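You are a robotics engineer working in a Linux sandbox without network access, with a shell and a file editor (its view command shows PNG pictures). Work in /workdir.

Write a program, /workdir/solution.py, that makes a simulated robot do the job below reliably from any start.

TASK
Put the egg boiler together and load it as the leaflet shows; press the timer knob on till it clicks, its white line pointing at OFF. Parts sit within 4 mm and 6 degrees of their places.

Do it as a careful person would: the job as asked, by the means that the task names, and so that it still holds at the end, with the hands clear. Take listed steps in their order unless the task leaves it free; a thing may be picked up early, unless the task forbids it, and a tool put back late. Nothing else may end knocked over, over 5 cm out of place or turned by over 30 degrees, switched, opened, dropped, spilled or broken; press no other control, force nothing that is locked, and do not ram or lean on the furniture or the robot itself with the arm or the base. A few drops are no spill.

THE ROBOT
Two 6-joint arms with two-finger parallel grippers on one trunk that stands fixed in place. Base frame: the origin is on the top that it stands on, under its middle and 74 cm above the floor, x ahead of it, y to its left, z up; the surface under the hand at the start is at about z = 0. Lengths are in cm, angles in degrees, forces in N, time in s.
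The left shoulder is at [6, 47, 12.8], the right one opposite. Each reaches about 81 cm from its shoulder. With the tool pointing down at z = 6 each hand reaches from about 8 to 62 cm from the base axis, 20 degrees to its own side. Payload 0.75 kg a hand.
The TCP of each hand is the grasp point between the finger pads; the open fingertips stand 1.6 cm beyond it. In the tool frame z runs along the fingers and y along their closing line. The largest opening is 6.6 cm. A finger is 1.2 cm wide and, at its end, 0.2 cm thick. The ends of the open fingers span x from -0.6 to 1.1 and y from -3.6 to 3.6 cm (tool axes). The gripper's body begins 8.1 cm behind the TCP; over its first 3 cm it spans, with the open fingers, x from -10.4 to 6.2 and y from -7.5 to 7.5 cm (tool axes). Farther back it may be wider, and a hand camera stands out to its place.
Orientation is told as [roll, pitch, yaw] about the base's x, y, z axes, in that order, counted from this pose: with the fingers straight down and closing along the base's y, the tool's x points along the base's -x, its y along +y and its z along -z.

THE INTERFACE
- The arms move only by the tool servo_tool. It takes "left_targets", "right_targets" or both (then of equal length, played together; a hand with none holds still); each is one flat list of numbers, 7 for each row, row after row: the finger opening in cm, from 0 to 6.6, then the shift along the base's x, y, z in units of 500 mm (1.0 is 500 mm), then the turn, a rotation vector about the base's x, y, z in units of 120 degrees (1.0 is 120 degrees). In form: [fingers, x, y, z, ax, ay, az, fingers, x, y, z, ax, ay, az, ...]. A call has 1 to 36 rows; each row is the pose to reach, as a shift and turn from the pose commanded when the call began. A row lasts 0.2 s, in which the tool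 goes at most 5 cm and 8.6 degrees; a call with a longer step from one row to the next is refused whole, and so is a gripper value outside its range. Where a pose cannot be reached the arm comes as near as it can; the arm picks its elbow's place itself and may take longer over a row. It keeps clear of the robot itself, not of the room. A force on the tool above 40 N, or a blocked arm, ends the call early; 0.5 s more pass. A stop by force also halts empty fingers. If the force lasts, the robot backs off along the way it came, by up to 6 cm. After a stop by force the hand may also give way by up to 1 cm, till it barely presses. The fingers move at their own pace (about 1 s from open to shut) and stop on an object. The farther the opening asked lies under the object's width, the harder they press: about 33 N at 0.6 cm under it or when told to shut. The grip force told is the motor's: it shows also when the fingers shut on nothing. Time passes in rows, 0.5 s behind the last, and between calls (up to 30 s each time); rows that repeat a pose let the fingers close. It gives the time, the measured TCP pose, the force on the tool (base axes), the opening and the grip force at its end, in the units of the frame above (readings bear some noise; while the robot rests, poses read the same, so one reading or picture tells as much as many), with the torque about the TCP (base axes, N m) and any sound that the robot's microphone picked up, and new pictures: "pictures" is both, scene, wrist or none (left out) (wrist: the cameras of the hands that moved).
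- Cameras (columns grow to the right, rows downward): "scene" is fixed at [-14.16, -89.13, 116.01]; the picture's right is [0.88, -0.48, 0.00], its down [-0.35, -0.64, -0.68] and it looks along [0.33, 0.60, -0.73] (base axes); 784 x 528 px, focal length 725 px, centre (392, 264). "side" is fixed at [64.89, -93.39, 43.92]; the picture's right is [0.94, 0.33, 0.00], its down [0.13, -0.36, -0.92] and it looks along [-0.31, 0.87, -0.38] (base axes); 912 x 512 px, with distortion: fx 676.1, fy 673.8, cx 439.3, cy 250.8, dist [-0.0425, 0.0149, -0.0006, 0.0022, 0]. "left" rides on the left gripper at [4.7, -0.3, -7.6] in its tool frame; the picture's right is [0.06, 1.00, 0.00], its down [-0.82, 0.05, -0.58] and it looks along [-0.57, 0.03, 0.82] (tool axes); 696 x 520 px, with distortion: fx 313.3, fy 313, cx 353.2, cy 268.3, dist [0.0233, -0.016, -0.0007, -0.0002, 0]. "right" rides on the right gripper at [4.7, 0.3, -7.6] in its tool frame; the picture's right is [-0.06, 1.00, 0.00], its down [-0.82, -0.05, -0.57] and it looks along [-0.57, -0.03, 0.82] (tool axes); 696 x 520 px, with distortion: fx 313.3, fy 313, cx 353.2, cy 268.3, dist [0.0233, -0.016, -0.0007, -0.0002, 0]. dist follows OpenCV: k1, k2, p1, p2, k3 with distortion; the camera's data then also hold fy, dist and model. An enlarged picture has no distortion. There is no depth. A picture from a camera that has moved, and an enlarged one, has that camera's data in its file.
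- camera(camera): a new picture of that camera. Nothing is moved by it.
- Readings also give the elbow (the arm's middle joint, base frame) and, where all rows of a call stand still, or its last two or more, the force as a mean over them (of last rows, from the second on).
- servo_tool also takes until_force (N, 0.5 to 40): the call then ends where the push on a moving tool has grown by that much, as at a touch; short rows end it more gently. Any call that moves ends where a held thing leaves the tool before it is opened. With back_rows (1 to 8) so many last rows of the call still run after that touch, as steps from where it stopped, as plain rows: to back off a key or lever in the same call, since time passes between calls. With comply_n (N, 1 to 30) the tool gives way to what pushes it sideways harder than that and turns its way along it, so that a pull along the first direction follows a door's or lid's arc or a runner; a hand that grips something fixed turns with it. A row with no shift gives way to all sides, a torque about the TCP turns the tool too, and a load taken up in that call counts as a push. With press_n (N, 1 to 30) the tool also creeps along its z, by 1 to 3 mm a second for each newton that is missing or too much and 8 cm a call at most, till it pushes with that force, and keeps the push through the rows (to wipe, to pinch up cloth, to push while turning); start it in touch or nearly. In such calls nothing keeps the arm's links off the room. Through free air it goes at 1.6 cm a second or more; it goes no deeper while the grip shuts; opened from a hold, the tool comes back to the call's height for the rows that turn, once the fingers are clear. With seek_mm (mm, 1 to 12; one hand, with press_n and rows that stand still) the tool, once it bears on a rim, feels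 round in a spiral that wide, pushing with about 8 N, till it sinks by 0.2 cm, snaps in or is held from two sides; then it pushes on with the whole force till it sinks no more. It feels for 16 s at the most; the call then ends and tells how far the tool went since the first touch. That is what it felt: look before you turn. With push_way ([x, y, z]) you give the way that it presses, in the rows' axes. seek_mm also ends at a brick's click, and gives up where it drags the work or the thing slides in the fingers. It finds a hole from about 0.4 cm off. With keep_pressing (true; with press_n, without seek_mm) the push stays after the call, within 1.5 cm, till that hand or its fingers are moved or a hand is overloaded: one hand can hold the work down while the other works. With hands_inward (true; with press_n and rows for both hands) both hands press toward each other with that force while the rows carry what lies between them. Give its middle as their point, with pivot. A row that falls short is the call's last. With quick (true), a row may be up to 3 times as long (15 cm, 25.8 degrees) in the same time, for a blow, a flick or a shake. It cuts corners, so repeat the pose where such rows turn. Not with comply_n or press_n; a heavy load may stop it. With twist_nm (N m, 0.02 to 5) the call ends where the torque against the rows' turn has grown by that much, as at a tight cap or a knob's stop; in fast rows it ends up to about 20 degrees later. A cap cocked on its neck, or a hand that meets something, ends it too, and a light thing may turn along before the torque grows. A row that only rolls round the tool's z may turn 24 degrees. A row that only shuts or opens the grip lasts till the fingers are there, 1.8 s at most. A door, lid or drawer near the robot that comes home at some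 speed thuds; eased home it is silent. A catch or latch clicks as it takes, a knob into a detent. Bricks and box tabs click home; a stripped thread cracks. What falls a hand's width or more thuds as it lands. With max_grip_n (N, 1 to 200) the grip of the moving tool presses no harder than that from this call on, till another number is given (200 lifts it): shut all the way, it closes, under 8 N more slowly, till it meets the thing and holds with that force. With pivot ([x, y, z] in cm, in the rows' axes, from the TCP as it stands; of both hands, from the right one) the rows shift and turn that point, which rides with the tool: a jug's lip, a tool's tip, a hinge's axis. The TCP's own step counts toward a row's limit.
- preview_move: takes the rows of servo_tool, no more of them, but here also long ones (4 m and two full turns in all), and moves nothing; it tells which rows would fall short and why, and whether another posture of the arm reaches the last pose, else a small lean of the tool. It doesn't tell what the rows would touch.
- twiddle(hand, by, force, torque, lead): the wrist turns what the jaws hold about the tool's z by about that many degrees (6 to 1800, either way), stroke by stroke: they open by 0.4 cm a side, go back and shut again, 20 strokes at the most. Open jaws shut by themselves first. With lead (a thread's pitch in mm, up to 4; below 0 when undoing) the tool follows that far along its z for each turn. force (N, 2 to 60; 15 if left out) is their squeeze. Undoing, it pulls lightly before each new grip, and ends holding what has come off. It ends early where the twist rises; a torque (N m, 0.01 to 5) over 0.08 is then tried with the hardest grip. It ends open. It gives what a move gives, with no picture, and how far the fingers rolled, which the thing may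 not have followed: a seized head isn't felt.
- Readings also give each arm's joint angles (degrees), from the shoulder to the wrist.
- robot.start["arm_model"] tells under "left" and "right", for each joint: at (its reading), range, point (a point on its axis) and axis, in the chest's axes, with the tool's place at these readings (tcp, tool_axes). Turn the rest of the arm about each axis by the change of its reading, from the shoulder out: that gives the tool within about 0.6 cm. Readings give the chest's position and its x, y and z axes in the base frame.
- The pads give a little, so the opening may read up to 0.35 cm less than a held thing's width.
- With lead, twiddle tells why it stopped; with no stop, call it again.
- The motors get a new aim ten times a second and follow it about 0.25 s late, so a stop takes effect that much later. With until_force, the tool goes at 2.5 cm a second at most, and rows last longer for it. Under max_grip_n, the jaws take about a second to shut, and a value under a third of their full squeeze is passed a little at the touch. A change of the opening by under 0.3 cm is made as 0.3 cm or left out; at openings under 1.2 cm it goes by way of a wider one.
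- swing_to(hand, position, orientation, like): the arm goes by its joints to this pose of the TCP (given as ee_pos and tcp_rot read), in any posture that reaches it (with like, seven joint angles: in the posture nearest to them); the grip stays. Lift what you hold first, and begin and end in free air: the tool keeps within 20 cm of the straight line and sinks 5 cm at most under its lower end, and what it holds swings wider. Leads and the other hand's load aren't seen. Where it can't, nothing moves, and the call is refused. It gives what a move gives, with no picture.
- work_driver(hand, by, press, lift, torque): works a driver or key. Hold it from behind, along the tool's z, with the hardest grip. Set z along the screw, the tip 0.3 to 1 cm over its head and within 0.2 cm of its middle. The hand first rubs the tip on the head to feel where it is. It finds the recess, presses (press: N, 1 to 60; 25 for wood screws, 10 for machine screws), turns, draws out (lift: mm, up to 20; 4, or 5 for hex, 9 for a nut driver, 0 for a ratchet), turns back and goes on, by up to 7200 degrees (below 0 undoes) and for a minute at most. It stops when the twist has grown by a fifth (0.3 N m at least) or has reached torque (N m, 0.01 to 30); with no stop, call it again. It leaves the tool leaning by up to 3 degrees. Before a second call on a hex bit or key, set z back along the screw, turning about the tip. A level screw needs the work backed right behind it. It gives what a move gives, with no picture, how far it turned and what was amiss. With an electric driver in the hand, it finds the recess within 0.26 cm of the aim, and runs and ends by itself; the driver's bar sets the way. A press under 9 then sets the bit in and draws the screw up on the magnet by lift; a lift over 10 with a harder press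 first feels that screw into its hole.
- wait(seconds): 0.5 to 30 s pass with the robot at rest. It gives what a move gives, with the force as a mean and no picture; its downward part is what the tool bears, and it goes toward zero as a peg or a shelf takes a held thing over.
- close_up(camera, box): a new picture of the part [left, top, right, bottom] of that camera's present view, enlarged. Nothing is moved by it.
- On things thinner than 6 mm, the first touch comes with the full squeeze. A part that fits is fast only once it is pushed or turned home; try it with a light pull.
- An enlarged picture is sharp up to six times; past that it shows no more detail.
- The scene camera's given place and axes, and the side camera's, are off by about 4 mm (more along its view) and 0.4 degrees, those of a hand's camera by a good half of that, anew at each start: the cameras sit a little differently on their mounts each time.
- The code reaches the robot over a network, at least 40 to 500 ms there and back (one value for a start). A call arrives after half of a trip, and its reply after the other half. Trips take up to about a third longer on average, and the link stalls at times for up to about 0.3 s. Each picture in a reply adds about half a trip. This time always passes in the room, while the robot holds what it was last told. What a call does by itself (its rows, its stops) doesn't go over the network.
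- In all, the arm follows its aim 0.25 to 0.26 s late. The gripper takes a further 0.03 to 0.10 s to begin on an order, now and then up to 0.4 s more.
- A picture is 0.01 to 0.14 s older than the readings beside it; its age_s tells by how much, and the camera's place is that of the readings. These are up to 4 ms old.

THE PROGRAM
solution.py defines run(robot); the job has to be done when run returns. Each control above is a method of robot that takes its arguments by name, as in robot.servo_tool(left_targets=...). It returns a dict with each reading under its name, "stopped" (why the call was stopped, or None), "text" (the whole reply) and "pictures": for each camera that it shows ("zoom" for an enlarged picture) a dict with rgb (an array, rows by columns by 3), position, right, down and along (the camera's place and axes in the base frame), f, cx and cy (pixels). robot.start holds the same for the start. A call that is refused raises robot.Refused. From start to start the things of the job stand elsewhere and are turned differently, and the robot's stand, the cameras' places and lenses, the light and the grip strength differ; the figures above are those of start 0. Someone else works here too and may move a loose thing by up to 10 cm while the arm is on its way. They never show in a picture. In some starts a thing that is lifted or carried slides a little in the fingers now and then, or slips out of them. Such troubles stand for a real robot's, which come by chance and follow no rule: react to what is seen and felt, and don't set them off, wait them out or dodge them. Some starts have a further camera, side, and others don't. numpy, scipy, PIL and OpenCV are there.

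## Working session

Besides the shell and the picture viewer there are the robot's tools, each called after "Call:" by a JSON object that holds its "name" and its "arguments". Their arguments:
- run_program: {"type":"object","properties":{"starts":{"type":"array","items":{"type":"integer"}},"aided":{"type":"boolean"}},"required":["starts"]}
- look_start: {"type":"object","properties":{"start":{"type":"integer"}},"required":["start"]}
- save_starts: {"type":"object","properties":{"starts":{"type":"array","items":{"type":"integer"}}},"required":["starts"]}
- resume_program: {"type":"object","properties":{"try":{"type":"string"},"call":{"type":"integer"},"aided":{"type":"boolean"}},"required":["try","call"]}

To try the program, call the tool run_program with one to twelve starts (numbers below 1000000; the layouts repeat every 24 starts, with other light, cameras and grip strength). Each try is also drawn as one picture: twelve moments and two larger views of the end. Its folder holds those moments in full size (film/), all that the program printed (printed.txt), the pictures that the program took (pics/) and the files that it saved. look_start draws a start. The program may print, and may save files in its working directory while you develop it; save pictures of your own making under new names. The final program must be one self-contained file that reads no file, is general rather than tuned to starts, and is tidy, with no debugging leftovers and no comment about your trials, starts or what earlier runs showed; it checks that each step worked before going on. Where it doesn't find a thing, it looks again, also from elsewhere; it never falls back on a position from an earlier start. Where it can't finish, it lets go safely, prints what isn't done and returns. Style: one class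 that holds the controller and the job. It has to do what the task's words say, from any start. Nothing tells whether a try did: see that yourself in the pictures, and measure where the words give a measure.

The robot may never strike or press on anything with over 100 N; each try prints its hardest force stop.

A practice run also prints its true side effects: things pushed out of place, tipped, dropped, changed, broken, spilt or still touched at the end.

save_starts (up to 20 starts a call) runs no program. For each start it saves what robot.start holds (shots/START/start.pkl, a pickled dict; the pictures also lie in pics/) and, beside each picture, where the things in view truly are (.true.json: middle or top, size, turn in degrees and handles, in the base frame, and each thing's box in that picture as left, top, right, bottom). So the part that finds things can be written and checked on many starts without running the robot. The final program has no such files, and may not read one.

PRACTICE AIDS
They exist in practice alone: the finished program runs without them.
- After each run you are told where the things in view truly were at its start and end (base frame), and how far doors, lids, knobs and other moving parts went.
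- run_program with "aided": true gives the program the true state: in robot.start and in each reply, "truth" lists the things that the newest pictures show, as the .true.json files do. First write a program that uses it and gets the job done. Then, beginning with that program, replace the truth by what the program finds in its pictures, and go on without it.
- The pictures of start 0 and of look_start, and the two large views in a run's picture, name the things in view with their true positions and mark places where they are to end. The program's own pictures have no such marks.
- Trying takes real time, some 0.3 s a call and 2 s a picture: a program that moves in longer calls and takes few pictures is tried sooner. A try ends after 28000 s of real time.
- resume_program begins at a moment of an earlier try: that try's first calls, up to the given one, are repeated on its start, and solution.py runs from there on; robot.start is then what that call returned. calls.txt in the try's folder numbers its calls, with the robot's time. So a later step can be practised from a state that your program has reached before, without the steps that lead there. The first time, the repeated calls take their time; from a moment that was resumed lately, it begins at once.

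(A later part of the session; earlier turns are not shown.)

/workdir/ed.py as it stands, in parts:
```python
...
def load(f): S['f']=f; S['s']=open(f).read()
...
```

```bash
cd /workdir; grep -vE "track|find " runs/023_start15/printed.txt | sed -n '/INSTALL knob/,/\[135/p' | cut -c1-230 | head -90
```

```text
[47 z30] INSTALL knob call 47 clock 82.8
[47 z30] MOVE knob
[47 z30] ROUTE knob right z [ 0.03  0.03 -1.  ] y [-0.79  0.61 -0.  ]  [ 50.   -12.61   1.72]
[48 z30] travel left [19.78 19.11 22.96] q [-64. -24. 118.  -0.  45.  -1.] miss [ 0.1  -0.25 -0.64] 4.7s cpu 0.0
[49 z30] travel right [ 50.02 -12.57   8.93] q [ 37.  56.  37.   3.  89. -16.] miss [-0.03 -0.03  0.43] 3.8s cpu 0.0
[54 z31] glide (0.25,) [1.84 0.39 0.41 0.3  0.12] left [0.04 0.03 0.18] [ 0.16 -0.24  0.  ] F [9.4, 6.4, -3.8]
[60 z32] glide () [1.41 0.34 0.18 0.29 0.13] left [ 0.02  0.05 -0.1 ] [-0.05  0.06 -0.05] F [4.0, 1.7, 3.1]
[61 z32] fingers (0, 200) 2.7 32.5
[62 z32] glide (1,) [1.8  0.34] left [0.15 0.09 0.45] [ 0.39 -0.66  0.  ] F [0.5, -0.1, -6.5]
[63 z33]   in hand: shift [-0.06 -0.   -0.04] turn [0.16 0.08 0.01] | knob in base [-10.39  12.15   3.41] turn [ 0.31 -0.91 51.82]
[64 z33] travel right [29.12 -0.03  8.1 ] q [64. 47. 53.  0. 83. 65.] miss [ 0.32 -0.04 -0.54] 4.6s cpu 0.1
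[66 z35]   in hand: shift [-0.05  0.01 -0.07] turn [ 0.25  0.21 -0.71] | knob in base [11.05 -0.04  6.42] turn [ 0.44 -0.03  1.45] TRUE [11.01 -0.2   7.4 ] tilt 1 yaw 0.0
[67 z35] glide (0.3, 1, 0.6) [0.76] left [-0.02 -0.09  0.06] [-0.14  0.21  0.06] F [0.6, 1.3, 4.6]
[69 z37]   in hand: shift [-0.04  0.01 -0.07] turn [ 0.36  0.19 -0.8 ] | knob in base [10.78 -0.11  5.13] turn [-0.    0.18  0.07] TRUE [10.81 -0.21  6.1 ] tilt 1 yaw -1.0
[70 z37] glide (0.1, 5, 0.6) [0.56 0.08] left [-0.03 -0.07  0.03] [-0.1   0.18 -0.13] F [1.3, 1.6, 4.0]
[71 z37] glide (0, 1, 0.6) [0.65] left [-0.02  0.01 -0.56] [-0.04  0.16  0.35] F [3.2, 4.1, 13.4]
[73 z37] PRESS 6 False [-0.1, -1.1, 7.8]
[75 z39]   in hand: shift [-0.02  0.01 -0.12] turn [ 0.54  0.29 -0.46] | knob in base [10.81  0.02  3.11] turn [ 0.26 -0.02 -0.81] TRUE [10.81 -0.11  4.  ] tilt 1 yaw -2.0
[75 z39] glide (0.07, 4, 0.6) [0.06] left [-0.02  0.02 -0.09] [ 0.26 -0.03  0.81] F [-1.1, -1.2, 4.7]
[76 z39] fingers (3.5,) 3.48 0.0
[77 z39] glide (1, 2) [2.4  0.67] left [0.43 0.25 0.71] [ 0.89 -0.37 -0.18] F [1.0, 1.0, -5.9]
[78 z39] fingers (0,) 0.0 25.8
[79 z39] glide (0.15,) [1.41 0.14] left [ 0.01 -0.11 -0.15] [0.06 0.05 0.01] F [-7.7, -12.3, -0.6]
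[81 z39] glide (0.15, 2, 0.6) [0.58 0.34] left [-0.06 -0.04  0.01] [-0.14  0.16 -0.06] F [7.8, 15.3, 1.6]
[83 z39] PRESS 20 False [-0.2, -0.3, 21.7]
[85 z39] PRESS 30 False [-3.6, -6.3, 32.5]
[87 z39] PRESS 30 False [-1.9, -5.8, 33.3]
[88 z39] glide (1,) [1.66 0.6 ] left [0.03 0.13 0.96] [ 1.15 -0.52  0.  ] F [-6.9, -14.8, -1.6]
[89 z39] travel right [25.72 -6.76 22.85] q [63. 18. 73.  1. 78. -0.] miss [0.1  0.05 0.73] 3.4s cpu 0.0
[91 z41]   placed: knob in base [10.89  0.02  3.11] turn [-0.4  -0.54 -0.77] misfit inf TRUE [10.81 -0.01  4.  ] tilt 0 yaw -2.0
[91 z41] MOVE knob
[91 z41] ROUTE knob left z [-0.01  0.01 -1.  ] y [0.04 1.   0.01]  [28.8  -0.08  4.02]
[92 z41] travel right [ 19.88 -18.8   22.64] q [ 63. -22. 119.   2.  47.  -1.] miss [0.36 0.09 0.1 ] 7.5s cpu 0.0
[93 z41] travel left [29.22 -0.15 11.22] q [-64.  49.  45.   0.  88. -63.] miss [-0.2  -0.11  0.03] 3.6s cpu 0.0
[94 z42]   placed: knob in base [10.9  -0.04  3.11] turn [ 0.34 -0.39 -1.45]
[96 z42] glide (0.25,) [2.12 0.54 0.18] left [-0.06  0.05  0.26] [ 0.19 -0.02  0.17] F [4.5, -9.9, 0.1]
[97 z43]   placed: knob in base [10.89 -0.07  3.13] turn [ 0.28 -0.34 -1.49]
[100 z43] glide () [1.32 0.37 0.39 0.1 ] left [ 0.06 -0.01  0.13] [-0.07  0.14  0.21] F [2.1, -4.7, -3.3]
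[101 z43] fingers (0, 200) 2.7 32.9
[102 z43] glide (1,) [1.8 0.1] left [ 0.03 -0.01  0.15] [-0.1  -0.1   0.04] F [0.7, 0.1, -5.7]
[103 z44]   in hand: shift [-0.06  0.01 -0.12] turn [-0.13  0.08 -0.39] | knob in base [10.95 -0.06  6.01] turn [ 0.08 -0.49 -1.55]
[104 z44] travel left [29.14 -0.04  8.01] q [-64.  48.  52.   0.  80. -64.] miss [-0.13  0.16 -0.07] 1.4s cpu 0.0
[106 z46]   in hand: shift [-0.03  0.   -0.17] turn [-0.16  0.03 -0.13] | knob in base [10.63  0.3   6.06] turn [0.55 0.25 0.07] TRUE [10.6   0.28  7.  ] tilt 1 yaw 0.0
[107 z46] glide (0.3, 1, 0.6) [0.62] left [ 0.05 -0.1   0.25] [-0.25  0.14  0.13] F [1.3, -1.8, 2.6]
[109 z48]   in hand: shift [-0.03  0.   -0.18] turn [-0.23  0.15 -0.08] | knob in base [10.86 -0.08  4.93] turn [-0.35 -0.08 -0.09] TRUE [10.81 -0.11  5.9 ] tilt 1 yaw 0.0
[111 z48] glide (0.1, 5, 0.6) [0.44 0.19 0.06] left [0.05 0.03 0.06] [0.04 0.04 0.  ] F [6.7, -15.5, -0.7]
[112 z48] glide (0, 1, 0.6) [0.63] left [ 0.   -0.03 -0.  ] [-0.06  0.16  0.1 ] F [-1.8, 1.1, 3.7]
[114 z48] PRESS 6 False [2.1, -5.2, 9.1]
[116 z50]   in hand: shift [-0.03  0.   -0.19] turn [-0.36  0.16 -0.2 ] | knob in base [10.8   0.01  3.11] turn [-0.09 -0.02 -0.04] TRUE [10.81 -0.01  4.  ] tilt 0 yaw 0.0
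[116 z50] glide (0.07, 4, 0.6) [0.06] left [-0.03  0.01 -0.09] [-0.09 -0.02  0.04] F [-1.5, 1.0, 6.0]
[117 z50] fingers (3.5,) 3.48 0.0
[118 z50] glide (1, 2) [2.4  0.21] left [-0.02 -0.02  0.35] [-0.5  -0.18  0.07] F [-0.7, -0.5, -5.3]
[119 z50] fingers (0,) 0.0 25.8
[121 z50] glide (0.15,) [1.03 0.23 0.14] left [-0.02 -0.14 -0.01] [-0.1   0.03 -0.01] F [-3.8, 10.3, 0.5]
[122 z50] glide (0.15, 2, 0.6) [0.5  0.09] left [-0.02  0.09 -0.  ] [-0.   -0.07 -0.21] F [1.6, -0.9, 3.4]
[124 z50] PRESS 20 False [0.2, 3.3, 22.4]
[126 z50] PRESS 30 False [-1.9, 5.7, 33.4]
[128 z50] PRESS 30 False [-1.3, 3.3, 33.5]
[129 z50] glide (1,) [1.7  0.95] left [ 0.23 -0.28  1.45] [-1.31 -0.72  0.24] F [-0.4, -0.5, -5.9]
[130 z50] travel left [25.66  6.95 23.3 ] q [-64.  18.  69.  -0.  78.  -1.] miss [-0.08  0.11 -0.7 ] 3.4s cpu 0.0
[132 z52]   placed: knob in base [10.91  0.    3.1 ] turn [ 0.03 -0.56  0.05] misfit inf TRUE [10.81 -0.01  4.  ] tilt 0 yaw 0.0
[132 z52] MOVE knob
[132 z52] ROUTE knob right z [-0.01  0.   -1.  ] y [-0.2  -0.98  0.  ]  [28.78  0.02  4.02]
[133 z52] travel left [19.75 19.14 22.96] q [-64. -24. 119.  -1.  45.  -1.] miss [ 0.05 -0.35 -0.11] 7.5s cpu 0.0
[134 z52] travel right [28.52  0.09 11.22] q [  64.   46.   50.    2.   87. -105.] miss [0.08 0.1  0.58] 4.6s cpu 0.0
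[135 z53]   placed: knob in base [10.87  0.06  3.1 ] turn [0.13 1.26 0.01]
```

```bash
cd /workdir; grep -vE "track|find " runs/023_start9/printed.txt | sed -n '/INSTALL knob/,/\[120/p' | cut -c1-230 | head -70; diff <(sed -n '/def place(self/,/def put_back/p' core_v7.py) /dev/null | cut -c3-
```

```text
[50 z33] INSTALL knob call 50 clock 85.2
[50 z33] MOVE knob
[50 z33] ROUTE knob right z [ 0.01  0.01 -1.  ] y [-1.    0.09 -0.01]  [ 40.32 -22.56   2.94]
[51 z33] travel left [20.8  15.54 22.96] q [-64. -15. 114.  -4.  44.  -0.] miss [-0.16  0.12 -0.21] 5.6s cpu 0.0
[52 z33] travel right [ 40.28 -22.27  10.14] q [ 34.  28.  84.   2.  69. -51.] miss [ 0.08 -0.14 -0.03] 3.7s cpu 0.0
[54 z34] glide (0.25,) [2.19 0.19] left [ 0.15 -0.1  -0.07] [ 0.21 -0.21 -0.43] F [0.2, -0.9, 2.7]
[56 z35] glide () [1.68 0.1 ] left [ 0.03 -0.08  0.05] [-0.07 -0.09  0.05] F [2.6, 1.1, 2.8]
[57 z35] fingers (0, 200) 2.69 32.8
[58 z35] glide (1,) [1.8  0.11] left [ 0.02 -0.09 -0.11] [ 0.05  0.15 -0.16] F [0.2, 0.6, -5.7]
[59 z36]   in hand: shift [-0.17  0.02  0.06] turn [ 0.31  1.42 -0.33] | knob in base [-1.02 17.33  4.9 ] turn [ 1.95  2.33 89.75]
[60 z36] travel right [29.6  -3.71  8.17] q [61. 43. 64.  0. 74. 64.] miss [-0.11 -0.31  0.19] 5.0s cpu 0.1
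[62 z38]   in hand: shift [-0.18  0.03  0.08] turn [ 0.4   2.01 -0.37] | knob in base [12.59 -1.13  5.57] turn [-0.06 -0.74 -1.91] TRUE [10.04 -0.61  5.6 ] tilt 1 yaw 0.0
[63 z38] glide (0.3, 1, 0.6) [2.1] left [ 1.33 -0.65  0.12] [ 0.39 -0.55 -1.49] F [1.4, 10.9, -0.9]
[65 z40]   in hand: shift [-0.17  0.03  0.08] turn [ 0.4   1.93 -0.36] | knob in base [12.19 -0.61  5.1 ] turn [ 0.43 -0.47  1.48] TRUE [ 9.62 -0.13  5.1 ] tilt 1 yaw 4.0
[66 z40] glide (0.1, 5, 0.6) [1.58] left [ 1.32 -0.6  -0.55] [-0.37 -0.46 -1.63] F [-7.8, 4.3, 14.8]
Trying again: something is in the way of the knob.
[66 z40] RECOVER knob
[67 z40] FOLLOW False []
[67 z40] glide (1, 1) [1.8] left [-1.51  1.08  1.67] [ 1.44 -0.32  1.7 ] F [-3.0, 2.3, -10.4]
[68 z40] travel right [ 40.26 -21.83   7.1 ] q [ 32.  28.  86.   6.  64. -56.] miss [-1.2   0.44 -1.85] 4.6s cpu 0.1
[70 z40] glide (0.2, 2, 0.6) [3.04 0.42] left [0.01 0.01 0.02] [ 0.18 -0.01  0.25] F [7.5, 5.1, -3.4]
[71 z40] fingers (4,) 3.98 0.0
[72 z40] glide (1, 2) [2.41 0.14] left [ 0.1   0.07 -0.07] [ 0.24 -0.36  0.24] F [1.1, 0.7, -5.5]
[72 z40] LOCATE knob
[73 z40] travel right [ 38.48 -23.96  29.75] q [ 34.  25.  49.   2. 112.  -2.] miss [-0.03  0.16 -0.06] 2.8s cpu 0.0
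[76 z42] travel right [ 37.57 -10.7   20.37] q [48. 26. 67.  2. 74. -2.] miss [-0.04  0.14 -0.14] 3.7s cpu 0.0
[78 z44] MOVE knob
[78 z44] ROUTE knob right z [ 0.03 -0.02 -1.  ] y [ 1.   -0.08  0.03]  [ 40.92 -23.11   2.14]
[79 z44] travel right [ 40.68 -23.33   9.34] q [ 34.  27.  86.  -1.  68. 129.] miss [0.03 0.02 0.24] 9.3s cpu 0.0
[81 z45] glide (0.25,) [2.01 0.1 ] left [0.04 0.08 0.06] [ 0.23 -0.19  0.08] F [0.0, 1.7, 4.4]
[83 z46] glide () [1.44 0.05] left [-0.05 -0.02  0.02] [-0.04 -0.   -0.02] F [0.5, 1.3, 3.7]
[84 z46] fingers (0, 200) 2.69 33.1
[85 z46] glide (1,) [1.8  0.08] left [ 0.02 -0.01  0.13] [-0.25  0.14 -0.  ] F [0.6, 0.6, -6.6]
[86 z47]   in hand: shift [ 0.09 -0.03 -0.21] turn [-1.09  0.83  0.05] | knob in base [ 3.12 17.06  4.4 ] turn [-2.04  2.82 82.93]
[88 z47] travel right [31.65 -5.69  7.91] q [  56.   39.   66.    3.   75. -127.] miss [ 0.01 -0.14 -1.86] 10.9s cpu 0.2
[90 z49]   in hand: shift [-0.86  0.1  -0.04] turn [ -3.22  37.98 -10.5 ] | knob in base [10.59 -0.19  8.37] turn [ 1.06 37.91  9.68] TRUE [ 8.6  -0.12  8.1 ] tilt 37 yaw 11.0
[91 z49] FOLLOW False ['stopped in row 7 (right hand): the force on the tool passed its limit at 40 N (the readings are from after the stop); the commanded pose is now the measured one']
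Trying again: the right arm was stopped: stopped in row 7 (right hand): the force on the tool passed its limit at 40 N (the readings are from after the stop); the commanded pose is now the measured one.
[91 z49] RECOVER knob
[92 z49] glide (1, 1) [1.8] left [-0.01  0.16  0.26] [0.21 0.61 0.03] F [0.2, 0.0, -5.3]
[94 z49] travel right [ 40.59 -22.22   5.92] q [ 42.  52.  58. -16. 103. 147.] miss [ 0.06 -0.1  -0.44] 11.1s cpu 0.2
[95 z49] glide (0.2, 2, 0.6) [1.95] left [ 0.08 -0.04 -1.81] [-0.66  0.06 -0.03] F [-10.4, -9.8, 22.3]
[96 z49] fingers (4,) 4.02 0.1
[98 z49] glide (1, 2) [3.04 1.23] left [0.08 0.06 0.96] [ 0.92 -0.96  0.01] F [-0.3, 0.1, -4.5]
[98 z49] LOCATE knob
[99 z49] travel right [ 38.61 -24.37  29.75] q [ 34.  25.  49.   1. 113.  -2.] miss [ 0.15  0.1  -0.25] 5.6s cpu 0.0
[102 z51] travel right [ 38.24 -11.21  20.38] q [47. 26. 67.  2. 74. -2.] miss [ 0.08 -0.14 -0.26] 3.9s cpu 0.0
[104 z53] MOVE knob
[104 z53] ROUTE knob right z [ 0.23  0.27 -0.93] y [-0.81  0.58 -0.03]  [ 41.07 -22.63   2.1 ]
[105 z53] travel right [ 39.63 -24.25   8.96] q [ 30.  15. 107.  12.  40. -33.] miss [ 0.11 -0.1  -0.04] 6.1s cpu 0.0
[108 z54] glide (0.25,) [2.43 0.25 0.19] left [ 0.04 -0.18 -0.07] [-0.44 -0.34 -0.08] F [-8.4, -3.0, -0.5]
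[110 z55] glide () [1.63 0.03] left [-0.03 -0.01  0.02] [-0.04 -0.08  0.14] F [-5.9, -3.7, 2.4]
[111 z55] fingers (0, 200) 2.69 33.1
[112 z55] glide (1,) [1.8  0.24] left [ 0.06 -0.2  -0.21] [ 0.01  0.31 -0.42] F [0.1, -0.2, -5.5]
[113 z56]   in hand: shift [ 0.09  0.   -0.04] turn [-0.26  0.09  0.25] | knob in base [ 4.36 16.66  4.88] turn [ 0.87  0.62 78.81]
[114 z56] travel right [32.55 -5.9   8.17] q [ 65.  39.  67. -21.  75.  94.] miss [ 0.28 -0.5  -2.36] 5.0s cpu 0.1
[116 z58]   in hand: shift [ 0.31 -0.07 -0.35] turn [ -6.15 -15.96 -14.31] | knob in base [10.78 -0.47  8.67] turn [ 6.53 15.53 16.36] TRUE [ 8.52 -0.13  8.5 ] tilt 17 yaw 16.0
[117 z58] FOLLOW False ['stopped in row 5 (right hand): the force on the tool passed its limit at 40 N (the readings are from after the stop); the commanded pose is now the measured one']
Trying again: the right arm was stopped: stopped in row 5 (right hand): the force on the tool passed its limit at 40 N (the readings are from after the stop); the commanded pose is now the measured one.
[117 z58] RECOVER knob
[118 z58] glide (1, 1) [1.8] left [0.06 0.15 0.33] [ 0.76 -0.02 -0.5 ] F [1.2, 1.0, -4.9]
[119 z58] travel right [ 40.92 -21.72   6.43] q [36. 28. 90. -2. 57. -2.] miss [ 0.15  0.03 -0.05] 4.0s cpu 0.0
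[120 z58] glide (0.2, 2, 0.6) [1.72 0.1 ] left [0.1  0.03 0.01] [ 0.1   0.09 -0.25] F [0.7, -0.1, 2.8]
64d0
    def place(self, name, hand, stop):
        """Carry the held part to its seat, or to a stop on the way there, and let go of it."""
        grip, support = GRIPS[kind_of(name)], SEATS[kind_of(name)][0]
        goals, self.gaps = self.seats(name, self.places(name)[0]) if stop is None else stop[None], {}
        plan = next(self.plans(name, None, goals, [hand]), None)
        if not plan:
            raise Setback(f"the {name} cannot be brought to its place")
        seat, pressed = inv(self.pose(support)) @ goals[plan[2]], name == "knob" and stop is None

        def aim(height, aside=(0, 0)):
            return rigid((*aside, height)) @ self.pose(support) @ seat @ inv(self.local[name])

        def check():
            """Tells how far the part's highest corner is over its place."""
            self.unsettle(name, .05)
            seen = self.watch(name, name)
            if name not in seen or not self.gripping(hand, name):
                raise Setback(f"the {name} is not seen in the fingers")
            if not seen & {"base", support}:
                raise Setback("the boiler is not where it was")
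            return (self.hull(name) - moved(self.pose(support) @ seat, SHAPES[kind_of(name)]["hull"]))[:, 2].max()

        def lower(aside):
            self.glide(hand, aim(grip.enters + 1), .3, 1, .6)
            check()
            self.glide(hand, aim(grip.enters, aside), .1, 5, .6)
            self.glide(hand, aim(.1, aside), 0, 1, .6)
            if pressed:
                self.press(hand, 6)
            return check() < (.45 if pressed else .55)

        if not self.fast(name):
            self.travel(hand, aim(grip.above), 3)
            self.stand_by(hand, name, goals[plan[2]])
            check()
            if not any(lower(aside) for aside in PROBES):
                raise Setback(f"the {name} does not go in")
        if pressed:
            for force in (20, 30, 30):
                if not self.clicked:
                    self.press(hand, force)
            check()
        self.glide(hand, aim(0), .07 if kind_of(name) in ("egg", "knob") else .12, 4, .6)
        self.put(name, self.pose(support) @ seat, support, 2 * DEG, (.2, .2, .1))
        if kind_of(name) == "egg":
            self.put(name, self.pose(name), support, (.1, .1, .01), .06 if stop is None else .3, (0, 0, -.65))
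            self.votes[name] = 6. * (AXES @ self.pose(name)[:3, 2] < .9)
        self.let_go(hand, max(grip.go, self.reading[hand + "_gripper_width"] + .5))

    def press(self, hand, force):
        """Push down with this force, and ease off again."""
        for push in (force, 1):
            self.follow(hand, [self.joints[hand]] * 12, press_n=push, push_way=[0, 0, -1])

    def fast(self, name):
        """Whether this is the knob and has clicked on, so that it may be turned but not lifted."""
        return name == "knob" and self.clicked

    def let_go(self, hand, opening):
        self.fingers(hand, min(opening, 6.6))
        self.glide(hand, self.pose(hand) @ along(2, -4), 1, 2)
        self.opening[hand] = 6.6

    def put_back(self, hand):
```

```bash
cd /workdir; grep -E " base |fingers (left|right)" runs/023_start9/printed.txt | grep -vE "in hand|placed" | cut -c1-200 | head -40; python3 - <<'E'
import pickle
r=pickle.load(open('runs/023_start9/rec.pkl','rb'))
last={}
for i,(k,kw,d) in enumerate(r['calls'][:100]):
    for t in d.get('truth') or []:
        if t['name'] in('egg boiler base',):
            key=(tuple(t['centre']),t['yaw'])
            if last.get(t['name'])!=key: print(i,k,t['name'],key,t['tilt']); last[t['name']]=key
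E
```

```text
[4 z0] fingers left True 0.85 [ 0.17 -0.02 -0.04] [ 0.06 -0.01 -0.1 ]
[6 z2] find left 1 base True [0.46, 0.91, 0.16, 0.15] err [6.71 1.22 0.  ] tilt 0.0/0 yaw -176.7
[7 z3] find left 3 base True [0.89, 0.87] err [2.02 1.27 0.  ] tilt 0.0/0 yaw 2.3
[32 z21] fingers right True 0.77 [0.02 0.   0.23] [-0.01 -0.04  0.01]
[33 z22] track right22 base True [0.4] err [ 2.81  1.16 -0.  ] tilt 0.0/0 yaw 1.4
[36 z24] track right24 base True [0.34] err [ 3.02  1.19 -0.01] tilt 0.0/0 yaw 1.5
[49 z33] track right33 base True [0.15, 0.52] err [-0.03  0.91 -0.02] tilt 0.1/0 yaw -0.3
[61 z37] track left 37 base True [0.19, 0.62] err [ 2.13  0.55 -0.02] tilt 0.1/0 yaw 1.9
[62 z38] track right38 base True [0.35] err [ 2.24  0.51 -0.02] tilt 0.1/0 yaw 2.0
[64 z39] track left 39 base True [0.61] err [ 2.2   0.5  -0.02] tilt 0.1/0 yaw 2.0
[65 z40] track right40 base False [0.32, 0.37] err [ 2.2   0.5  -0.02] tilt 0.1/0 yaw 2.0
[77 z43] track left 43 base True [0.14, 0.74] err [ 2.24  0.69 -0.02] tilt 0.1/0 yaw -0.5
[78 z44] track right44 base False [0.21, 0.27] err [ 2.24  0.69 -0.02] tilt 0.1/0 yaw -0.5
[89 z48] track left 48 base True [0.68] err [ 2.32  0.72 -0.02] tilt 0.1/0 yaw -0.3
[90 z49] track right49 base False [0.21, 0.14] err [ 2.32  0.72 -0.02] tilt 0.1/0 yaw -0.3
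[103 z52] track left 52 base True [0.11, 0.79] err [ 2.29  0.61 -0.02] tilt 0.1/0 yaw 0.0
[104 z53] track right53 base False [0.15, 0.29] err [ 2.29  0.61 -0.02] tilt 0.1/0 yaw 0.0
[115 z57] track left 57 base True [0.77] err [ 2.33  0.63 -0.02] tilt 0.1/0 yaw 0.1
[116 z58] track right58 base False [0.25, 0.37] err [ 2.33  0.63 -0.02] tilt 0.1/0 yaw 0.1
[127 z61] track left 61 base True [0.77] err [ 2.33  0.63 -0.02] tilt 0.1/0 yaw 0.1
[128 z62] track right62 base False [0.14, 0.26] err [ 2.33  0.63 -0.02] tilt 0.1/0 yaw 0.1
[139 z66] track left 66 base True [0.78] err [ 2.39  0.68 -0.02] tilt 0.2/0 yaw 0.2
[140 z67] track right67 base False [0.22, 0.14] err [ 2.39  0.68 -0.02] tilt 0.2/0 yaw 0.2
[151 z70] track left 70 base True [0.76] err [ 2.39  0.68 -0.02] tilt 0.2/0 yaw 0.2
[152 z71] track right71 base False [0.14, 0.26] err [ 2.39  0.68 -0.02] tilt 0.2/0 yaw 0.2
[167 z75] track left 75 base True [0.5] err [ 2.4   0.7  -0.02] tilt 0.2/0 yaw 0.2
[168 z76] track right76 base False [0.07, -0.14] err [ 2.4   0.7  -0.02] tilt 0.2/0 yaw 0.2
[181 z79] track left 79 base True [0.72] err [ 2.39  0.72 -0.02] tilt 0.2/0 yaw 0.2
[182 z80] track right80 base False [0.14, 0.26] err [ 2.39  0.72 -0.02] tilt 0.2/0 yaw 0.2
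[196 z84] track left 84 base True [0.69] err [ 2.42  0.76 -0.03] tilt 0.2/0 yaw 0.3
[197 z85] track right85 base False [0.07, 0.37] err [ 2.42  0.76 -0.03] tilt 0.2/0 yaw 0.3
[209 z88] track left 88 base True [0.76] err [ 2.42  0.77 -0.03] tilt 0.2/0 yaw 0.3
[210 z89] track right89 base False [0.18, 0.26] err [ 2.42  0.77 -0.03] tilt 0.2/0 yaw 0.3
0 servo_tool egg boiler base ((37.4, -5.0, 3.9), -93.0) 0
66 servo_tool egg boiler base ((38.8, -5.7, 4.3), -89.0) 3
67 servo_tool egg boiler base ((38.1, -6.0, 3.9), -87.0) 0
96 servo_tool egg boiler base ((38.4, -5.6, 3.9), -84.0) 0
```

```bash
cd /workdir; sed -n '1,/INSTALL knob/p' runs/023_start9/printed.txt | grep -E "track|find|fingers" | cut -c1-150 | head -90; tail -3 runs/023_start9/printed.txt | cut -c1-200; cat ov.py | head -40
```

```text
[4 z0] fingers left True 0.85 [ 0.17 -0.02 -0.04] [ 0.06 -0.01 -0.1 ]
[5 z1] find left 1 egg rack False [0.95, 0.12, 0.62, 0.08] 
[5 z1] find left 1 cup rack True [0.68, 0.27, 0.27, 0.52] err [14.87 19.28  0.19] tilt 0.3/0 yaw 5.8
[6 z2] find left 2 cup rack False [0.51, 0.2] 
[6 z2] find left 1 base True [0.46, 0.91, 0.16, 0.15] err [6.71 1.22 0.  ] tilt 0.0/0 yaw -176.7
[7 z3] find left 3 base True [0.89, 0.87] err [2.02 1.27 0.  ] tilt 0.0/0 yaw 2.3
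[7 z3] find left 1 knob False [0.36, 0.21, 0.29, 0.31] 
[7 z3] find left 1 dish False [0.3, 0.22, 0.24, 0.45] 
[7 z3] find left 1 egg 1 False [0.21, 0.25, 0.31, 0.35, 0.3, 0.27, 0.36, 0.36] 
[7 z3] find left 1 egg 2 False [0.21, 0.25, 0.31, 0.35, 0.3, 0.27, 0.36, 0.36] 
[7 z3] find left 1 egg 3 False [0.21, 0.25, 0.31, 0.35, 0.3, 0.27, 0.36, 0.36] 
[7 z3] find left 1 egg 4 False [0.21, 0.25, 0.31, 0.35, 0.3, 0.27, 0.36, 0.36] 
[7 z3] find left 1 ring False [0.77, 0.23, 0.16, 0.2] 
[7 z3] find left 1 cup 1 True [0.93, 0.76, 0.28, 0.22] err [ 1.42  1.57 -0.18] tilt 0.1/0
[8 z4] find left 4 cup 1 True [0.92] err [ 1.37  1.65 -0.33] tilt 0.1/0
[8 z4] find left 1 cup 2 True [0.92, 0.24, 0.2, 0.26] err [ 1.55  1.82 -0.17] tilt 0.2/0
[9 z5] find left 5 cup 2 True [0.91] err [ 1.47  1.99 -0.32] tilt 0.3/0
[11 z6] track left 6 cup 1 True [0.9] err [ 1.47  1.74 -0.28] tilt 0.1/0
[11 z6] track left 6 cup 2 True [0.89] err [ 1.68  1.93 -0.29] tilt 0.3/0
[11 z6] find left 6 egg rack True [0.95, 0.13, 0.14, 0.13] err [ 1.3   1.49 -0.14] tilt 0.3/0 yaw -0.1
[12 z7] find left 7 egg rack True [0.87, 0.84] err [ 1.29  1.52 -0.07] tilt 0.4/0 yaw 1.5
[12 z7] find left 6 cup rack False [None, 0.36, 0.42, 0.39] 
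[12 z7] find left 6 knob False [None, 0.32, None, None] 
[12 z7] find left 6 egg 1 True [0.82, 0.82, 0.87, 0.87, 0.39, 0.38, 0.35, 0.31, 0.3] err [ 0.94  1.52 -0.36] tilt 2.3/0
[13 z8] find left 8 egg 1 True [0.87, 0.87] err [0.94 1.42 0.1 ] tilt 0.7/0
[13 z8] find left 6 egg 2 True [0.82, 0.82, 0.38, 0.41, 0.25, 0.25, 0.41, 0.52] err [ 1.12  1.77 -0.58] tilt 1.3/0
[14 z9] find left 9 egg 2 True [0.84, 0.84] err [0.98 1.61 0.12] tilt 0.6/0
[14 z9] find left 6 egg 3 False [0.35, 0.34, 0.4, 0.26, 0.31, 0.44, 0.49, 0.5, None, None] 
[14 z9] find left 6 egg 4 False [0.35, 0.34, 0.4, 0.26, 0.31, 0.44, 0.49, 0.5, None, None] 
[14 z9] find left 6 ring False [0.83, 0.21, 0.14, 0.2] 
[14 z9] find left 6 lid True [0.7, 0.2, 0.27, 0.24] err [ 2.88  2.02 -0.27] tilt 0.6/0
[15 z10] find left 10 lid True [0.66] err [ 3.06  1.52 -0.28] tilt 0.6/0
[18 z12] track left 12 egg 1 True [0.86] err [1.19 1.24 0.07] tilt 0.3/0
[18 z12] find left 11 knob False [0.0, 0.0, None, 0.31] 
[18 z12] find left 11 egg 3 True [0.89, 0.89, 0.88, 0.88, 0.17, 0.3, 0.28, 0.26, 0.17, 0.34] err [ 0.78  1.59 -0.2 ] tilt 87.1/89
[19 z13] find left 13 egg 3 True [0.9, 0.36] err [0.78 1.49 0.12] tilt 89.1/89
[19 z13] find left 11 egg 4 True [0.88, 0.88, 0.16, 0.28, 0.26, 0.29, 0.27, 0.34, 0.21, 0.2] err [1.13 1.05 0.46] tilt 1.4/0
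[20 z14] find left 14 egg 4 True [0.88, 0.88] err [1.15 0.98 0.12] tilt 0.5/0
[20 z14] find left 11 ring False [0.82, 0.16, 0.12, 0.14] 
[23 z16] track left 16 egg 1 True [0.84] err [1.31 1.17 0.12] tilt 0.4/0
[24 z17] track left 17 egg 2 True [0.84] err [1.29 1.35 0.14] tilt 0.4/0
[24 z17] track left 15 cup 2 True [0.73] err [ 2.11  1.79 -0.26] tilt 0.4/0
[24 z17] find left 15 knob False [0.42, 0.31, 0.23, 0.26] 
[24 z17] find left 15 ring True [0.81, 0.18, 0.23, 0.19] err [ 1.54  1.68 -0.23] tilt 0.8/0
[25 z18] find left 18 ring True [0.78] err [ 1.4   1.75 -0.11] tilt 0.5/0
[27 z19] track left 19 ring True [0.71] err [ 1.44  1.73 -0.12] tilt 0.4/0
[27 z19] track left 19 cup 1 True [0.63] err [ 2.07  1.46 -0.3 ] tilt 0.2/0
[27 z19] track left 19 cup 2 True [0.82] err [ 2.33  1.7  -0.31] tilt 0.4/0
[29 z20] track left 20 cup 1 True [0.88] err [ 2.27  1.47 -0.38] tilt 0.2/0
[29 z20] track left 20 cup 2 True [0.91] err [ 2.37  1.72 -0.3 ] tilt 0.4/0
[29 z20] track left 20 lid True [0.62] err [ 3.81  1.27 -0.15] tilt 0.4/0
[29 z20] find left 20 cup rack False [0.46, 0.18, 0.19, 0.26] 
[29 z20] find left 20 dish False [0.0, 0.23, 0.12, 0.38] 
[32 z21] fingers right True 0.77 [0.02 0.   0.23] [-0.01 -0.04  0.01]
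[33 z22] track right22 base True [0.4] err [ 2.81  1.16 -0.  ] tilt 0.0/0 yaw 1.4
[33 z22] track right22 cup 1 True [0.65] err [ 2.29  1.55 -0.09] tilt 0.2/0
[33 z22] track right22 cup 2 True [0.15, 0.82] err [ 3.33  2.11 -0.1 ] tilt 0.4/0
[33 z22] find right22 knob True [0.88, None, None, 0.0] err [ 2.16 -0.19  0.14] tilt 0.2/0 yaw 93.3
[34 z23] find right23 knob True [0.82, 0.86] err [1.44 0.17 1.24] tilt 0.8/0 yaw -0.4
[34 z23] find right22 dish False [0.34, 0.23, 0.19, 0.22] 
[36 z24] track right24 base True [0.34] err [ 3.02  1.19 -0.01] tilt 0.0/0 yaw 1.5
[36 z24] track right24 ring True [0.47] err [1.52 1.64 0.13] tilt 0.5/0
[36 z24] track right24 cup 1 True [0.49] err [ 2.09  1.32 -0.13] tilt 0.2/0
[36 z24] track right24 cup 2 True [0.47] err [ 2.93  1.77 -0.08] tilt 0.4/0
[36 z24] find right24 cup rack True [0.9, 0.22, 0.0, 0.0] err [ 1.81 -0.38  0.75] tilt 0.2/0 yaw -2.0
[39 z26] track right26 lid False [0.1, 0.33] err [ 3.34  1.04 -0.19] tilt 0.7/0
[39 z26] find right26 lid True [0.46, 0.34, 0.24, 0.11] err [ 2.83 -1.2  -0.52] tilt 4.2/0
[40 z27] find right27 lid True [0.57] err [ 1.22 -1.27  0.79] tilt 4.1/0
[40 z27] find right26 dish True [0.83, 0.16, 0.18, 0.19] err [ 0.75 -1.76  0.6 ] tilt 0.2/0
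[41 z28] find right28 dish True [0.76] err [ 0.83 -1.62  0.76] tilt 0.4/0
[43 z29] track right29 cup 2 True [0.76] err [ 2.32  1.06 -0.04] tilt 0.4/0
[43 z29] track right29 lid False [0.21, 0.34] err [ 0.38 -1.13  0.5 ] tilt 3.3/0
[43 z29] find right29 lid True [0.5, 0.19, 0.3, 0.2] err [1.06 0.41 0.25] tilt 5.1/0
[44 z30] find right30 lid True [0.57] err [1.02 0.38 0.35] tilt 4.7/0
[44 z30] find right29 cup rack True [0.67, 0.12, 0.18, 0.11] err [ 0.95  0.78 -0.09] tilt 1.0/0 yaw -6.5
[45 z31] find right31 cup rack True [0.5, 0.61] err [1.13 0.69 0.06] tilt 0.3/0 yaw -2.1
[47 z32] track right32 knob True [0.74] err [ 0.18 -0.4   1.35] tilt 0.7/0 yaw -0.9
[49 z33] track right33 base True [0.15, 0.52] err [-0.03  0.91 -0.02] tilt 0.1/0 yaw -0.3
[49 z33] track right33 ring True [0.42] err [1.36 1.21 0.25] tilt 0.7/0
[49 z33] track right33 cup 2 True [0.06, 0.82] err [ 1.    1.06 -0.05] tilt 0.4/0
offsets {'left': array([ 0.28,  0.6 , -1.7 ,  3.38, -1.31,  1.63]), 'right': array([ 0.9 , -0.33, -1.26, -1.2 , -0.05,  1.09])}
real 668 s {'servo_tool': 373, 'close_up': 102}
                                                                                                                                                                                                        
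# ov.py cols run:start:nz[:name] ... overlays after the (last or named) fit; failed finds are replayed to show their best guess
from rep import *
ims=[];L=[];RS={}
for a in sys.argv[2:]:
    p=a.split(':'); d='runs/%03d_start%s'%(int(p[0]),p[1]); R=RS.setdefault(d,None) or Run(d); RS[d]=R
    raw=p[2].endswith('r'); pre=p[2].endswith('p'); nz=int(p[2].rstrip('pr')); fs=R.sel(nz,p[3] if len(p)>3 else None)
    if raw or not fs: ims.append(cv2.resize(R.rgb(nz),None,fx=2,fy=2,interpolation=cv2.INTER_CUBIC)); L.append(a); continue
    f=fs[0 if pre else -1]; j=R.set(f,post=not pre); v=R.view(f)
    if f['op']=='find' and not f['res'] and not pre:
        j=R.set(f); j.enough=lambda n:-1; j.shown=lambda *a:1; EggBoilerJob.find(j,v,f['name'],*f['args']); del j.enough,j.shown
    ims.append(draw(j,v,R.rgb(nz),[p[3]] if len(p)>3 else None)); L.append('%s %s %s %s'%(a,f['view']['frame'][:5],f['res'],f['sups'][:4]))
save(ims,int(sys.argv[1]),labels=L,width=1800)
```

```bash
cd /workdir; for d in runs/0{17,18,19,20,21,22,23}_start*; do p=$(grep -E "PRESS [1-9][0-9]" $d/printed.txt | awk '{printf "%s%s ", $4, ($5=="True"?"+":"")}'); echo "${d#runs/} $p"; done | sort -t t -k3 -n | awk 'NF>1' | cut -c1-120 | column -c 200
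```

```text
bash: column: command not found
```

```bash
cd /workdir; for d in runs/0{12,13,14,15,16,17,18,19,20,21,22,23}_start*; do p=$(grep -E "PRESS [1-9][0-9]" $d/printed.txt | awk '{printf "%s%s ", $4, ($5=="True"?"+":"")}'); [ -n "$p" ] && echo -n "${d#runs/}: $p| "; done | sed 's/_start/s/g' | cut -c1-3000; echo; python3 - <<'E'
import pickle,glob,re
for d in sorted(glob.glob('runs/0[12]*_start*')):
    s=int(d.split('start')[1])
    if s not in (15,16,29,41,5,17): continue
    try: r=pickle.load(open(d+'/rec.pkl','rb'))
    except Exception as e: continue
    o=[]
    for k,kw,x in r['calls']:
        if k=='servo_tool' and (kw.get('press_n',0)>6 or x.get('heard')):
            h='left' if 'left_targets' in kw else 'right'
            o.append('%s:%s%s'%(kw.get('press_n'),x[h+'_force'][2],'!'+str(x.get('heard')) if x.get('heard') else ''))
    print(d,o[:8])
E
```

```text
023s0: 20 30+ | 023s15: 20 30 30 20 30 30 20 30 30 20 30 30 20 30 30 20 30 30+ | 023s16: 20 30+ | 023s18: 20 30+ | 023s21: 20+ | 023s27: 20+ | 023s29: 20 30 30 20 30+ | 023s30: 20 30 30 20 30+ | 023s32: 20 30+ | 023s34: 20+ | 023s41: 20 30 30 20 30 30 20 30 30 20 30+ | 

runs/011_start17 []
runs/011_start5 []
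runs/014_start17 []
runs/015_start17 ['10:2.9', '17:-3.8', '24:-5.0', '30:3.0', '30:0.2']
runs/016_start5 []
runs/018_start17 ['12:14.5', '18:19.5', '25:27.8', '12:14.8', '18:21.6', '25:27.1!snap']
runs/018_start5 ['12:15.6', '18:20.7', '25:26.1', '12:15.5', '18:21.1', '25:28.5!snap']
runs/022_start17 ['20:21.8', '30:32.8!snap']
runs/023_start15 ['20:21.7', '30:32.5', '30:33.3', '20:22.4', '30:33.4', '30:33.5', '20:23.2', '30:33.7']
runs/023_start16 ['20:21.6', '30:33.7!snap']
runs/023_start29 ['20:22.9', '30:33.5', '30:35.0', '20:21.8', '30:33.5!snap']
runs/023_start41 ['20:22.5', '30:34.5', '30:33.9', '20:19.6', '30:32.5', '30:31.6', '20:21.6', '30:32.9']
```

```bash
cd /workdir; cat > /tmp/p.py <<'E'
import pickle,glob,re,collections
res=collections.defaultdict(list)
for d in sorted(glob.glob('runs/0[12]*_start*')):
    s=int(d.split('start')[1])
    try: r=pickle.load(open(d+'/rec.pkl','rb'))
    except Exception as e: continue
    o=[]
    for k,kw,x in r['calls']:
        if k=='servo_tool' and (kw.get('press_n',0)>6 or x.get('heard')):
            h='left' if 'left_targets' in kw else 'right'
            o.append('%.0f%s'%(x[h+'_force'][2],'!'+str(x.get('heard'))[:1] if x.get('heard') else ''))
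    if o: res[s].append(d[5:8]+':'+','.join(o[:22]))
for s in sorted(res): print(s,' | '.join(res[s]))
E
python3 /tmp/p.py
```

```text
0 015:14,18,27,32!s | 018:15,20,28!s | 022:23,33!s,2!p | 023:22,34!s
1 018:16,20!s | 022:21,33!s
2 022:23,33!s
3 015:13,20,26!s | 018:13,20!s
4 022:22!s
5 018:16,21,26,16,21,28!s
6 022:21,34!s
7 015:13,20,26!s | 018:14,21,29!s | 022:23,34!s
9 022:22,33!s,5!p,5!s,4!p
10 018:14,19!s,2!c | 022:23,32,2,22,34!s
11 022:23,33!s
12 012:1 | 013:14,20!s,28,34 | 014:14,20!s | 015:13,19,27!s,11,18,27,34,34 | 018:15,19!s
13 022:24,32,33,22,36!s
14 015:14,18,27!s
15 023:22,32,33,22,33,34,23,34,34,22,34,34,22,32,34,22,-0,33!s
16 023:22,34!s
17 015:3,-4,-5,3,0 | 018:14,20,28,15,22,27!s | 022:22,33!s
18 023:22,33!s
20 015:14,19!s | 018:14,19!s
21 023:22!s
22 015:12,19!s
23 022:22,34!s
27 023:22!s
29 023:23,34,35,22,34!s
30 023:24,32,33,22,33!s
32 023:22,34!s
34 023:24,4!s,-1!c
41 023:22,34,34,20,32,32,22,33,32,21,23!s
```

```bash
cd /workdir; cat > /tmp/p.py <<'E'
import pickle,glob,re,collections,sys,numpy as np
for d in sys.argv[1:]:
    r=pickle.load(open('runs/'+d+'/rec.pkl','rb')); print(d)
    C=r['calls']; idx=[i for i,(k,kw,x) in enumerate(C) if kw.get('press_n',0)>1]
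    for i in range(idx[0]-1,min(idx[-1]+6,idx[0]+26)):
        k,kw,x=C[i]
        if k!='servo_tool': continue
        h='left' if 'left_targets' in kw else 'right'; rows=np.reshape(kw[h+'_targets'],(-1,7))
        t={t['name']:t for t in x.get('truth') or []}
        print(i,h[0],len(rows),'op',rows[-1,0],'d',(rows[-1,1:4]*50).round(2),'P',kw.get('press_n'),'pos',x[h+'_ee_pos'],'F',x[h+'_force'],x.get('heard') or '','t%.1f'%x['clock'],[ (t[n]['centre'],t[n]['yaw']) for n in('timer knob','egg boiler base') if n in t])
E
python3 /tmp/p.py 013_start12 022_start0 022_start9 | cut -c1-230
```

```text
013_start12
44 r 2 op 1.2 d [-0.14 -0.32 -1.52] P None pos [27.19, -1.01, 7.02] F [2.7, 7.7, 1.3]  t117.1 [([26.9, -0.7, 4.0], -86.0), ([35.1, -0.1, 3.9], -86.0)]
45 r 13 op 1.2 d [0. 0. 0.] P 6 pos [27.17, -1.02, 6.56] F [-0.2, 1.9, 9.3]  t120.3 [([26.9, -0.7, 4.0], -86.0), ([35.1, -0.1, 3.9], -86.0)]
47 r 13 op 1.2 d [0. 0. 0.] P 12 pos [27.16, -1.01, 6.54] F [-1.3, -2.4, 13.6]  t123.8 [([26.8, -0.7, 4.0], -86.0), ([35.1, -0.1, 3.9], -86.0)]
49 r 13 op 1.2 d [0. 0. 0.] P 18 pos [27.15, -0.99, 6.48] F [-3.2, -6.9, 20.3] snap t127.3 [([26.8, -0.7, 3.9], -86.0), ([35.1, -0.1, 3.9], -86.0)]
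51 r 13 op 1.2 d [0. 0. 0.] P 24 pos [27.15, -0.97, 6.48] F [-1.5, -4.6, 27.7]  t130.8 [([26.8, -0.7, 3.9], -86.0), ([35.1, -0.1, 3.9], -86.0)]
53 r 13 op 1.2 d [0. 0. 0.] P 30 pos [27.15, -0.93, 6.49] F [-3.3, -6.0, 34.4]  t134.3 [([26.8, -0.7, 3.9], -86.0), ([35.1, -0.1, 3.9], -86.0)]
55 r 6 op 1.2 d [-0.06  0.1   3.74] P None pos [27.03, -1.32, 6.82] F [-4.6, -9.9, -1.7]  t136.4 [([26.8, -0.7, 3.9], -86.0), ([35.1, -0.1, 3.9], -86.0)]
56 r 6 op 1.2 d [0.13 0.37 2.66] P None pos [27.07, -0.95, 8.21] F [0.6, 0.0, -4.6]  t138.2 [([26.8, -0.7, 3.9], -86.0), ([35.1, -0.1, 3.9], -86.0)]
57 r 5 op 1.2 d [ 0.05 -0.21  0.86] P None pos [27.23, -0.86, 9.38] F [3.7, 7.8, -2.7]  t139.8 [([26.8, -0.7, 3.9], -86.0), ([35.1, -0.1, 3.9], -86.0)]
58 r 3 op 6.6 d [0. 0. 0.] P None pos [27.22, -0.86, 9.43] F [2.9, 5.6, -3.3]  t141.6 [([26.8, -0.7, 3.9], -86.0), ([35.1, -0.1, 3.9], -86.0)]
022_start0
70 r 5 op 0.0 d [ 0.29 -0.69 -2.68] P None pos [29.19, 0.28, 5.73] F [-0.6, 2.9, 11.8]  t116.7 [([28.7, 0.1, 4.6], -90.0), ([37.0, 0.0, 3.9], -90.0)]
71 r 13 op 0.0 d [0. 0. 0.] P 6 pos [29.19, 0.26, 5.7] F [-0.4, 1.2, 10.1]  t119.9 [([28.7, 0.1, 4.6], -90.0), ([37.0, 0.0, 3.9], -90.0)]
72 r 13 op 0.0 d [0. 0. 0.] P 1 pos [29.16, 0.24, 5.27] F [0.0, 2.7, 3.8]  t123.1 [([28.7, 0.0, 4.2], -90.0), ([37.0, 0.0, 3.9], -90.0)]
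75 r 13 op 0.0 d [0. 0. 0.] P 20 pos [29.18, 0.27, 5.09] F [-3.1, -3.4, 22.8]  t126.9 [([28.7, 0.1, 4.0], -89.0), ([37.0, 0.0, 3.9], -90.0)]
76 r 13 op 0.0 d [0. 0. 0.] P 1 pos [29.18, 0.17, 5.11] F [-4.9, -10.2, 3.8]  t130.1 [([28.7, 0.0, 4.0], -89.0), ([37.0, 0.0, 3.9], -90.0)]
77 r 13 op 0.0 d [0. 0. 0.] P 30 pos [29.33, 0.31, 4.75] F [-5.5, -7.8, 32.6] snap t133.2 [([28.7, 0.0, 4.0], -86.0), ([37.0, 0.0, 3.9], -90.0)]
78 r 13 op 0.0 d [0. 0. 0.] P 1 pos [29.34, 0.3, 4.74] F [-4.5, -9.2, 3.7]  t136.4 [([28.7, 0.0, 4.0], -86.0), ([37.0, 0.0, 3.9], -90.0)]
81 r 2 op 0.0 d [-0.49  0.22  0.24] P None pos [29.31, 0.21, 4.81] F [-2.6, -8.4, 2.5] pop t137.9 [([28.7, 0.0, 4.0], -90.0), ([37.0, 0.0, 3.9], -90.0)]
82 r 2 op 0.0 d [-0.22 -0.15  0.82] P None pos [29.3, 0.2, 4.81] F [5.0, 8.0, -0.4]  t138.8 [([28.7, 0.0, 4.0], -90.0), ([37.0, 0.0, 3.9], -90.0)]
022_start9
71 r 5 op 0.0 d [-0.09 -0.21 -1.53] P None pos [29.44, -4.5, 5.12] F [-0.6, 2.4, 8.2]  t119.9 [([29.2, -4.5, 4.0], -93.0), ([37.4, -5.0, 3.9], -93.0)]
72 r 13 op 0.0 d [0. 0. 0.] P 6 pos [29.44, -4.5, 5.11] F [-3.7, -2.0, 8.2]  t123.0 [([29.1, -4.5, 4.0], -93.0), ([37.4, -5.0, 3.9], -93.0)]
73 r 13 op 0.0 d [0. 0. 0.] P 1 pos [29.44, -4.53, 5.13] F [-1.8, -1.0, 4.2]  t126.2 [([29.1, -4.5, 4.0], -93.0), ([37.4, -5.0, 3.9], -93.0)]
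76 r 13 op 0.0 d [0. 0. 0.] P 20 pos [29.43, -4.49, 5.08] F [-4.0, -4.4, 22.0]  t129.9 [([29.1, -4.5, 4.0], -93.0), ([37.4, -5.0, 3.9], -93.0)]
77 r 13 op 0.0 d [0. 0. 0.] P 1 pos [29.41, -4.55, 5.14] F [-4.4, -6.1, 4.6]  t133.1 [([29.1, -4.5, 4.0], -93.0), ([37.4, -5.0, 3.9], -93.0)]
78 r 13 op 0.0 d [0. 0. 0.] P 30 pos [29.46, -4.55, 4.7] F [-6.6, -10.0, 33.3] snap t136.2 [([29.1, -4.5, 3.9], -93.0), ([37.4, -5.0, 3.9], -93.0)]
79 r 13 op 0.0 d [0. 0. 0.] P 1 pos [29.45, -4.59, 4.73] F [-2.9, -5.2, 4.6] pop t139.4 [([29.1, -4.5, 3.9], -93.0), ([37.4, -5.0, 3.9], -93.0)]
82 r 2 op 0.0 d [-0.19  0.45  0.  ] P None pos [29.44, -4.54, 4.75] F [-7.3, -13.3, 4.8] snap t140.9 [([29.1, -4.5, 4.0], -93.0), ([37.4, -5.0, 3.9], -93.0)]
83 r 2 op 0.0 d [ 0.07 -0.06  0.75] P None pos [29.48, -4.46, 4.85] F [2.6, 6.4, 3.7] pop t141.8 [([29.1, -4.4, 4.0], -93.0), ([37.4, -5.0, 3.9], -93.0)]
```

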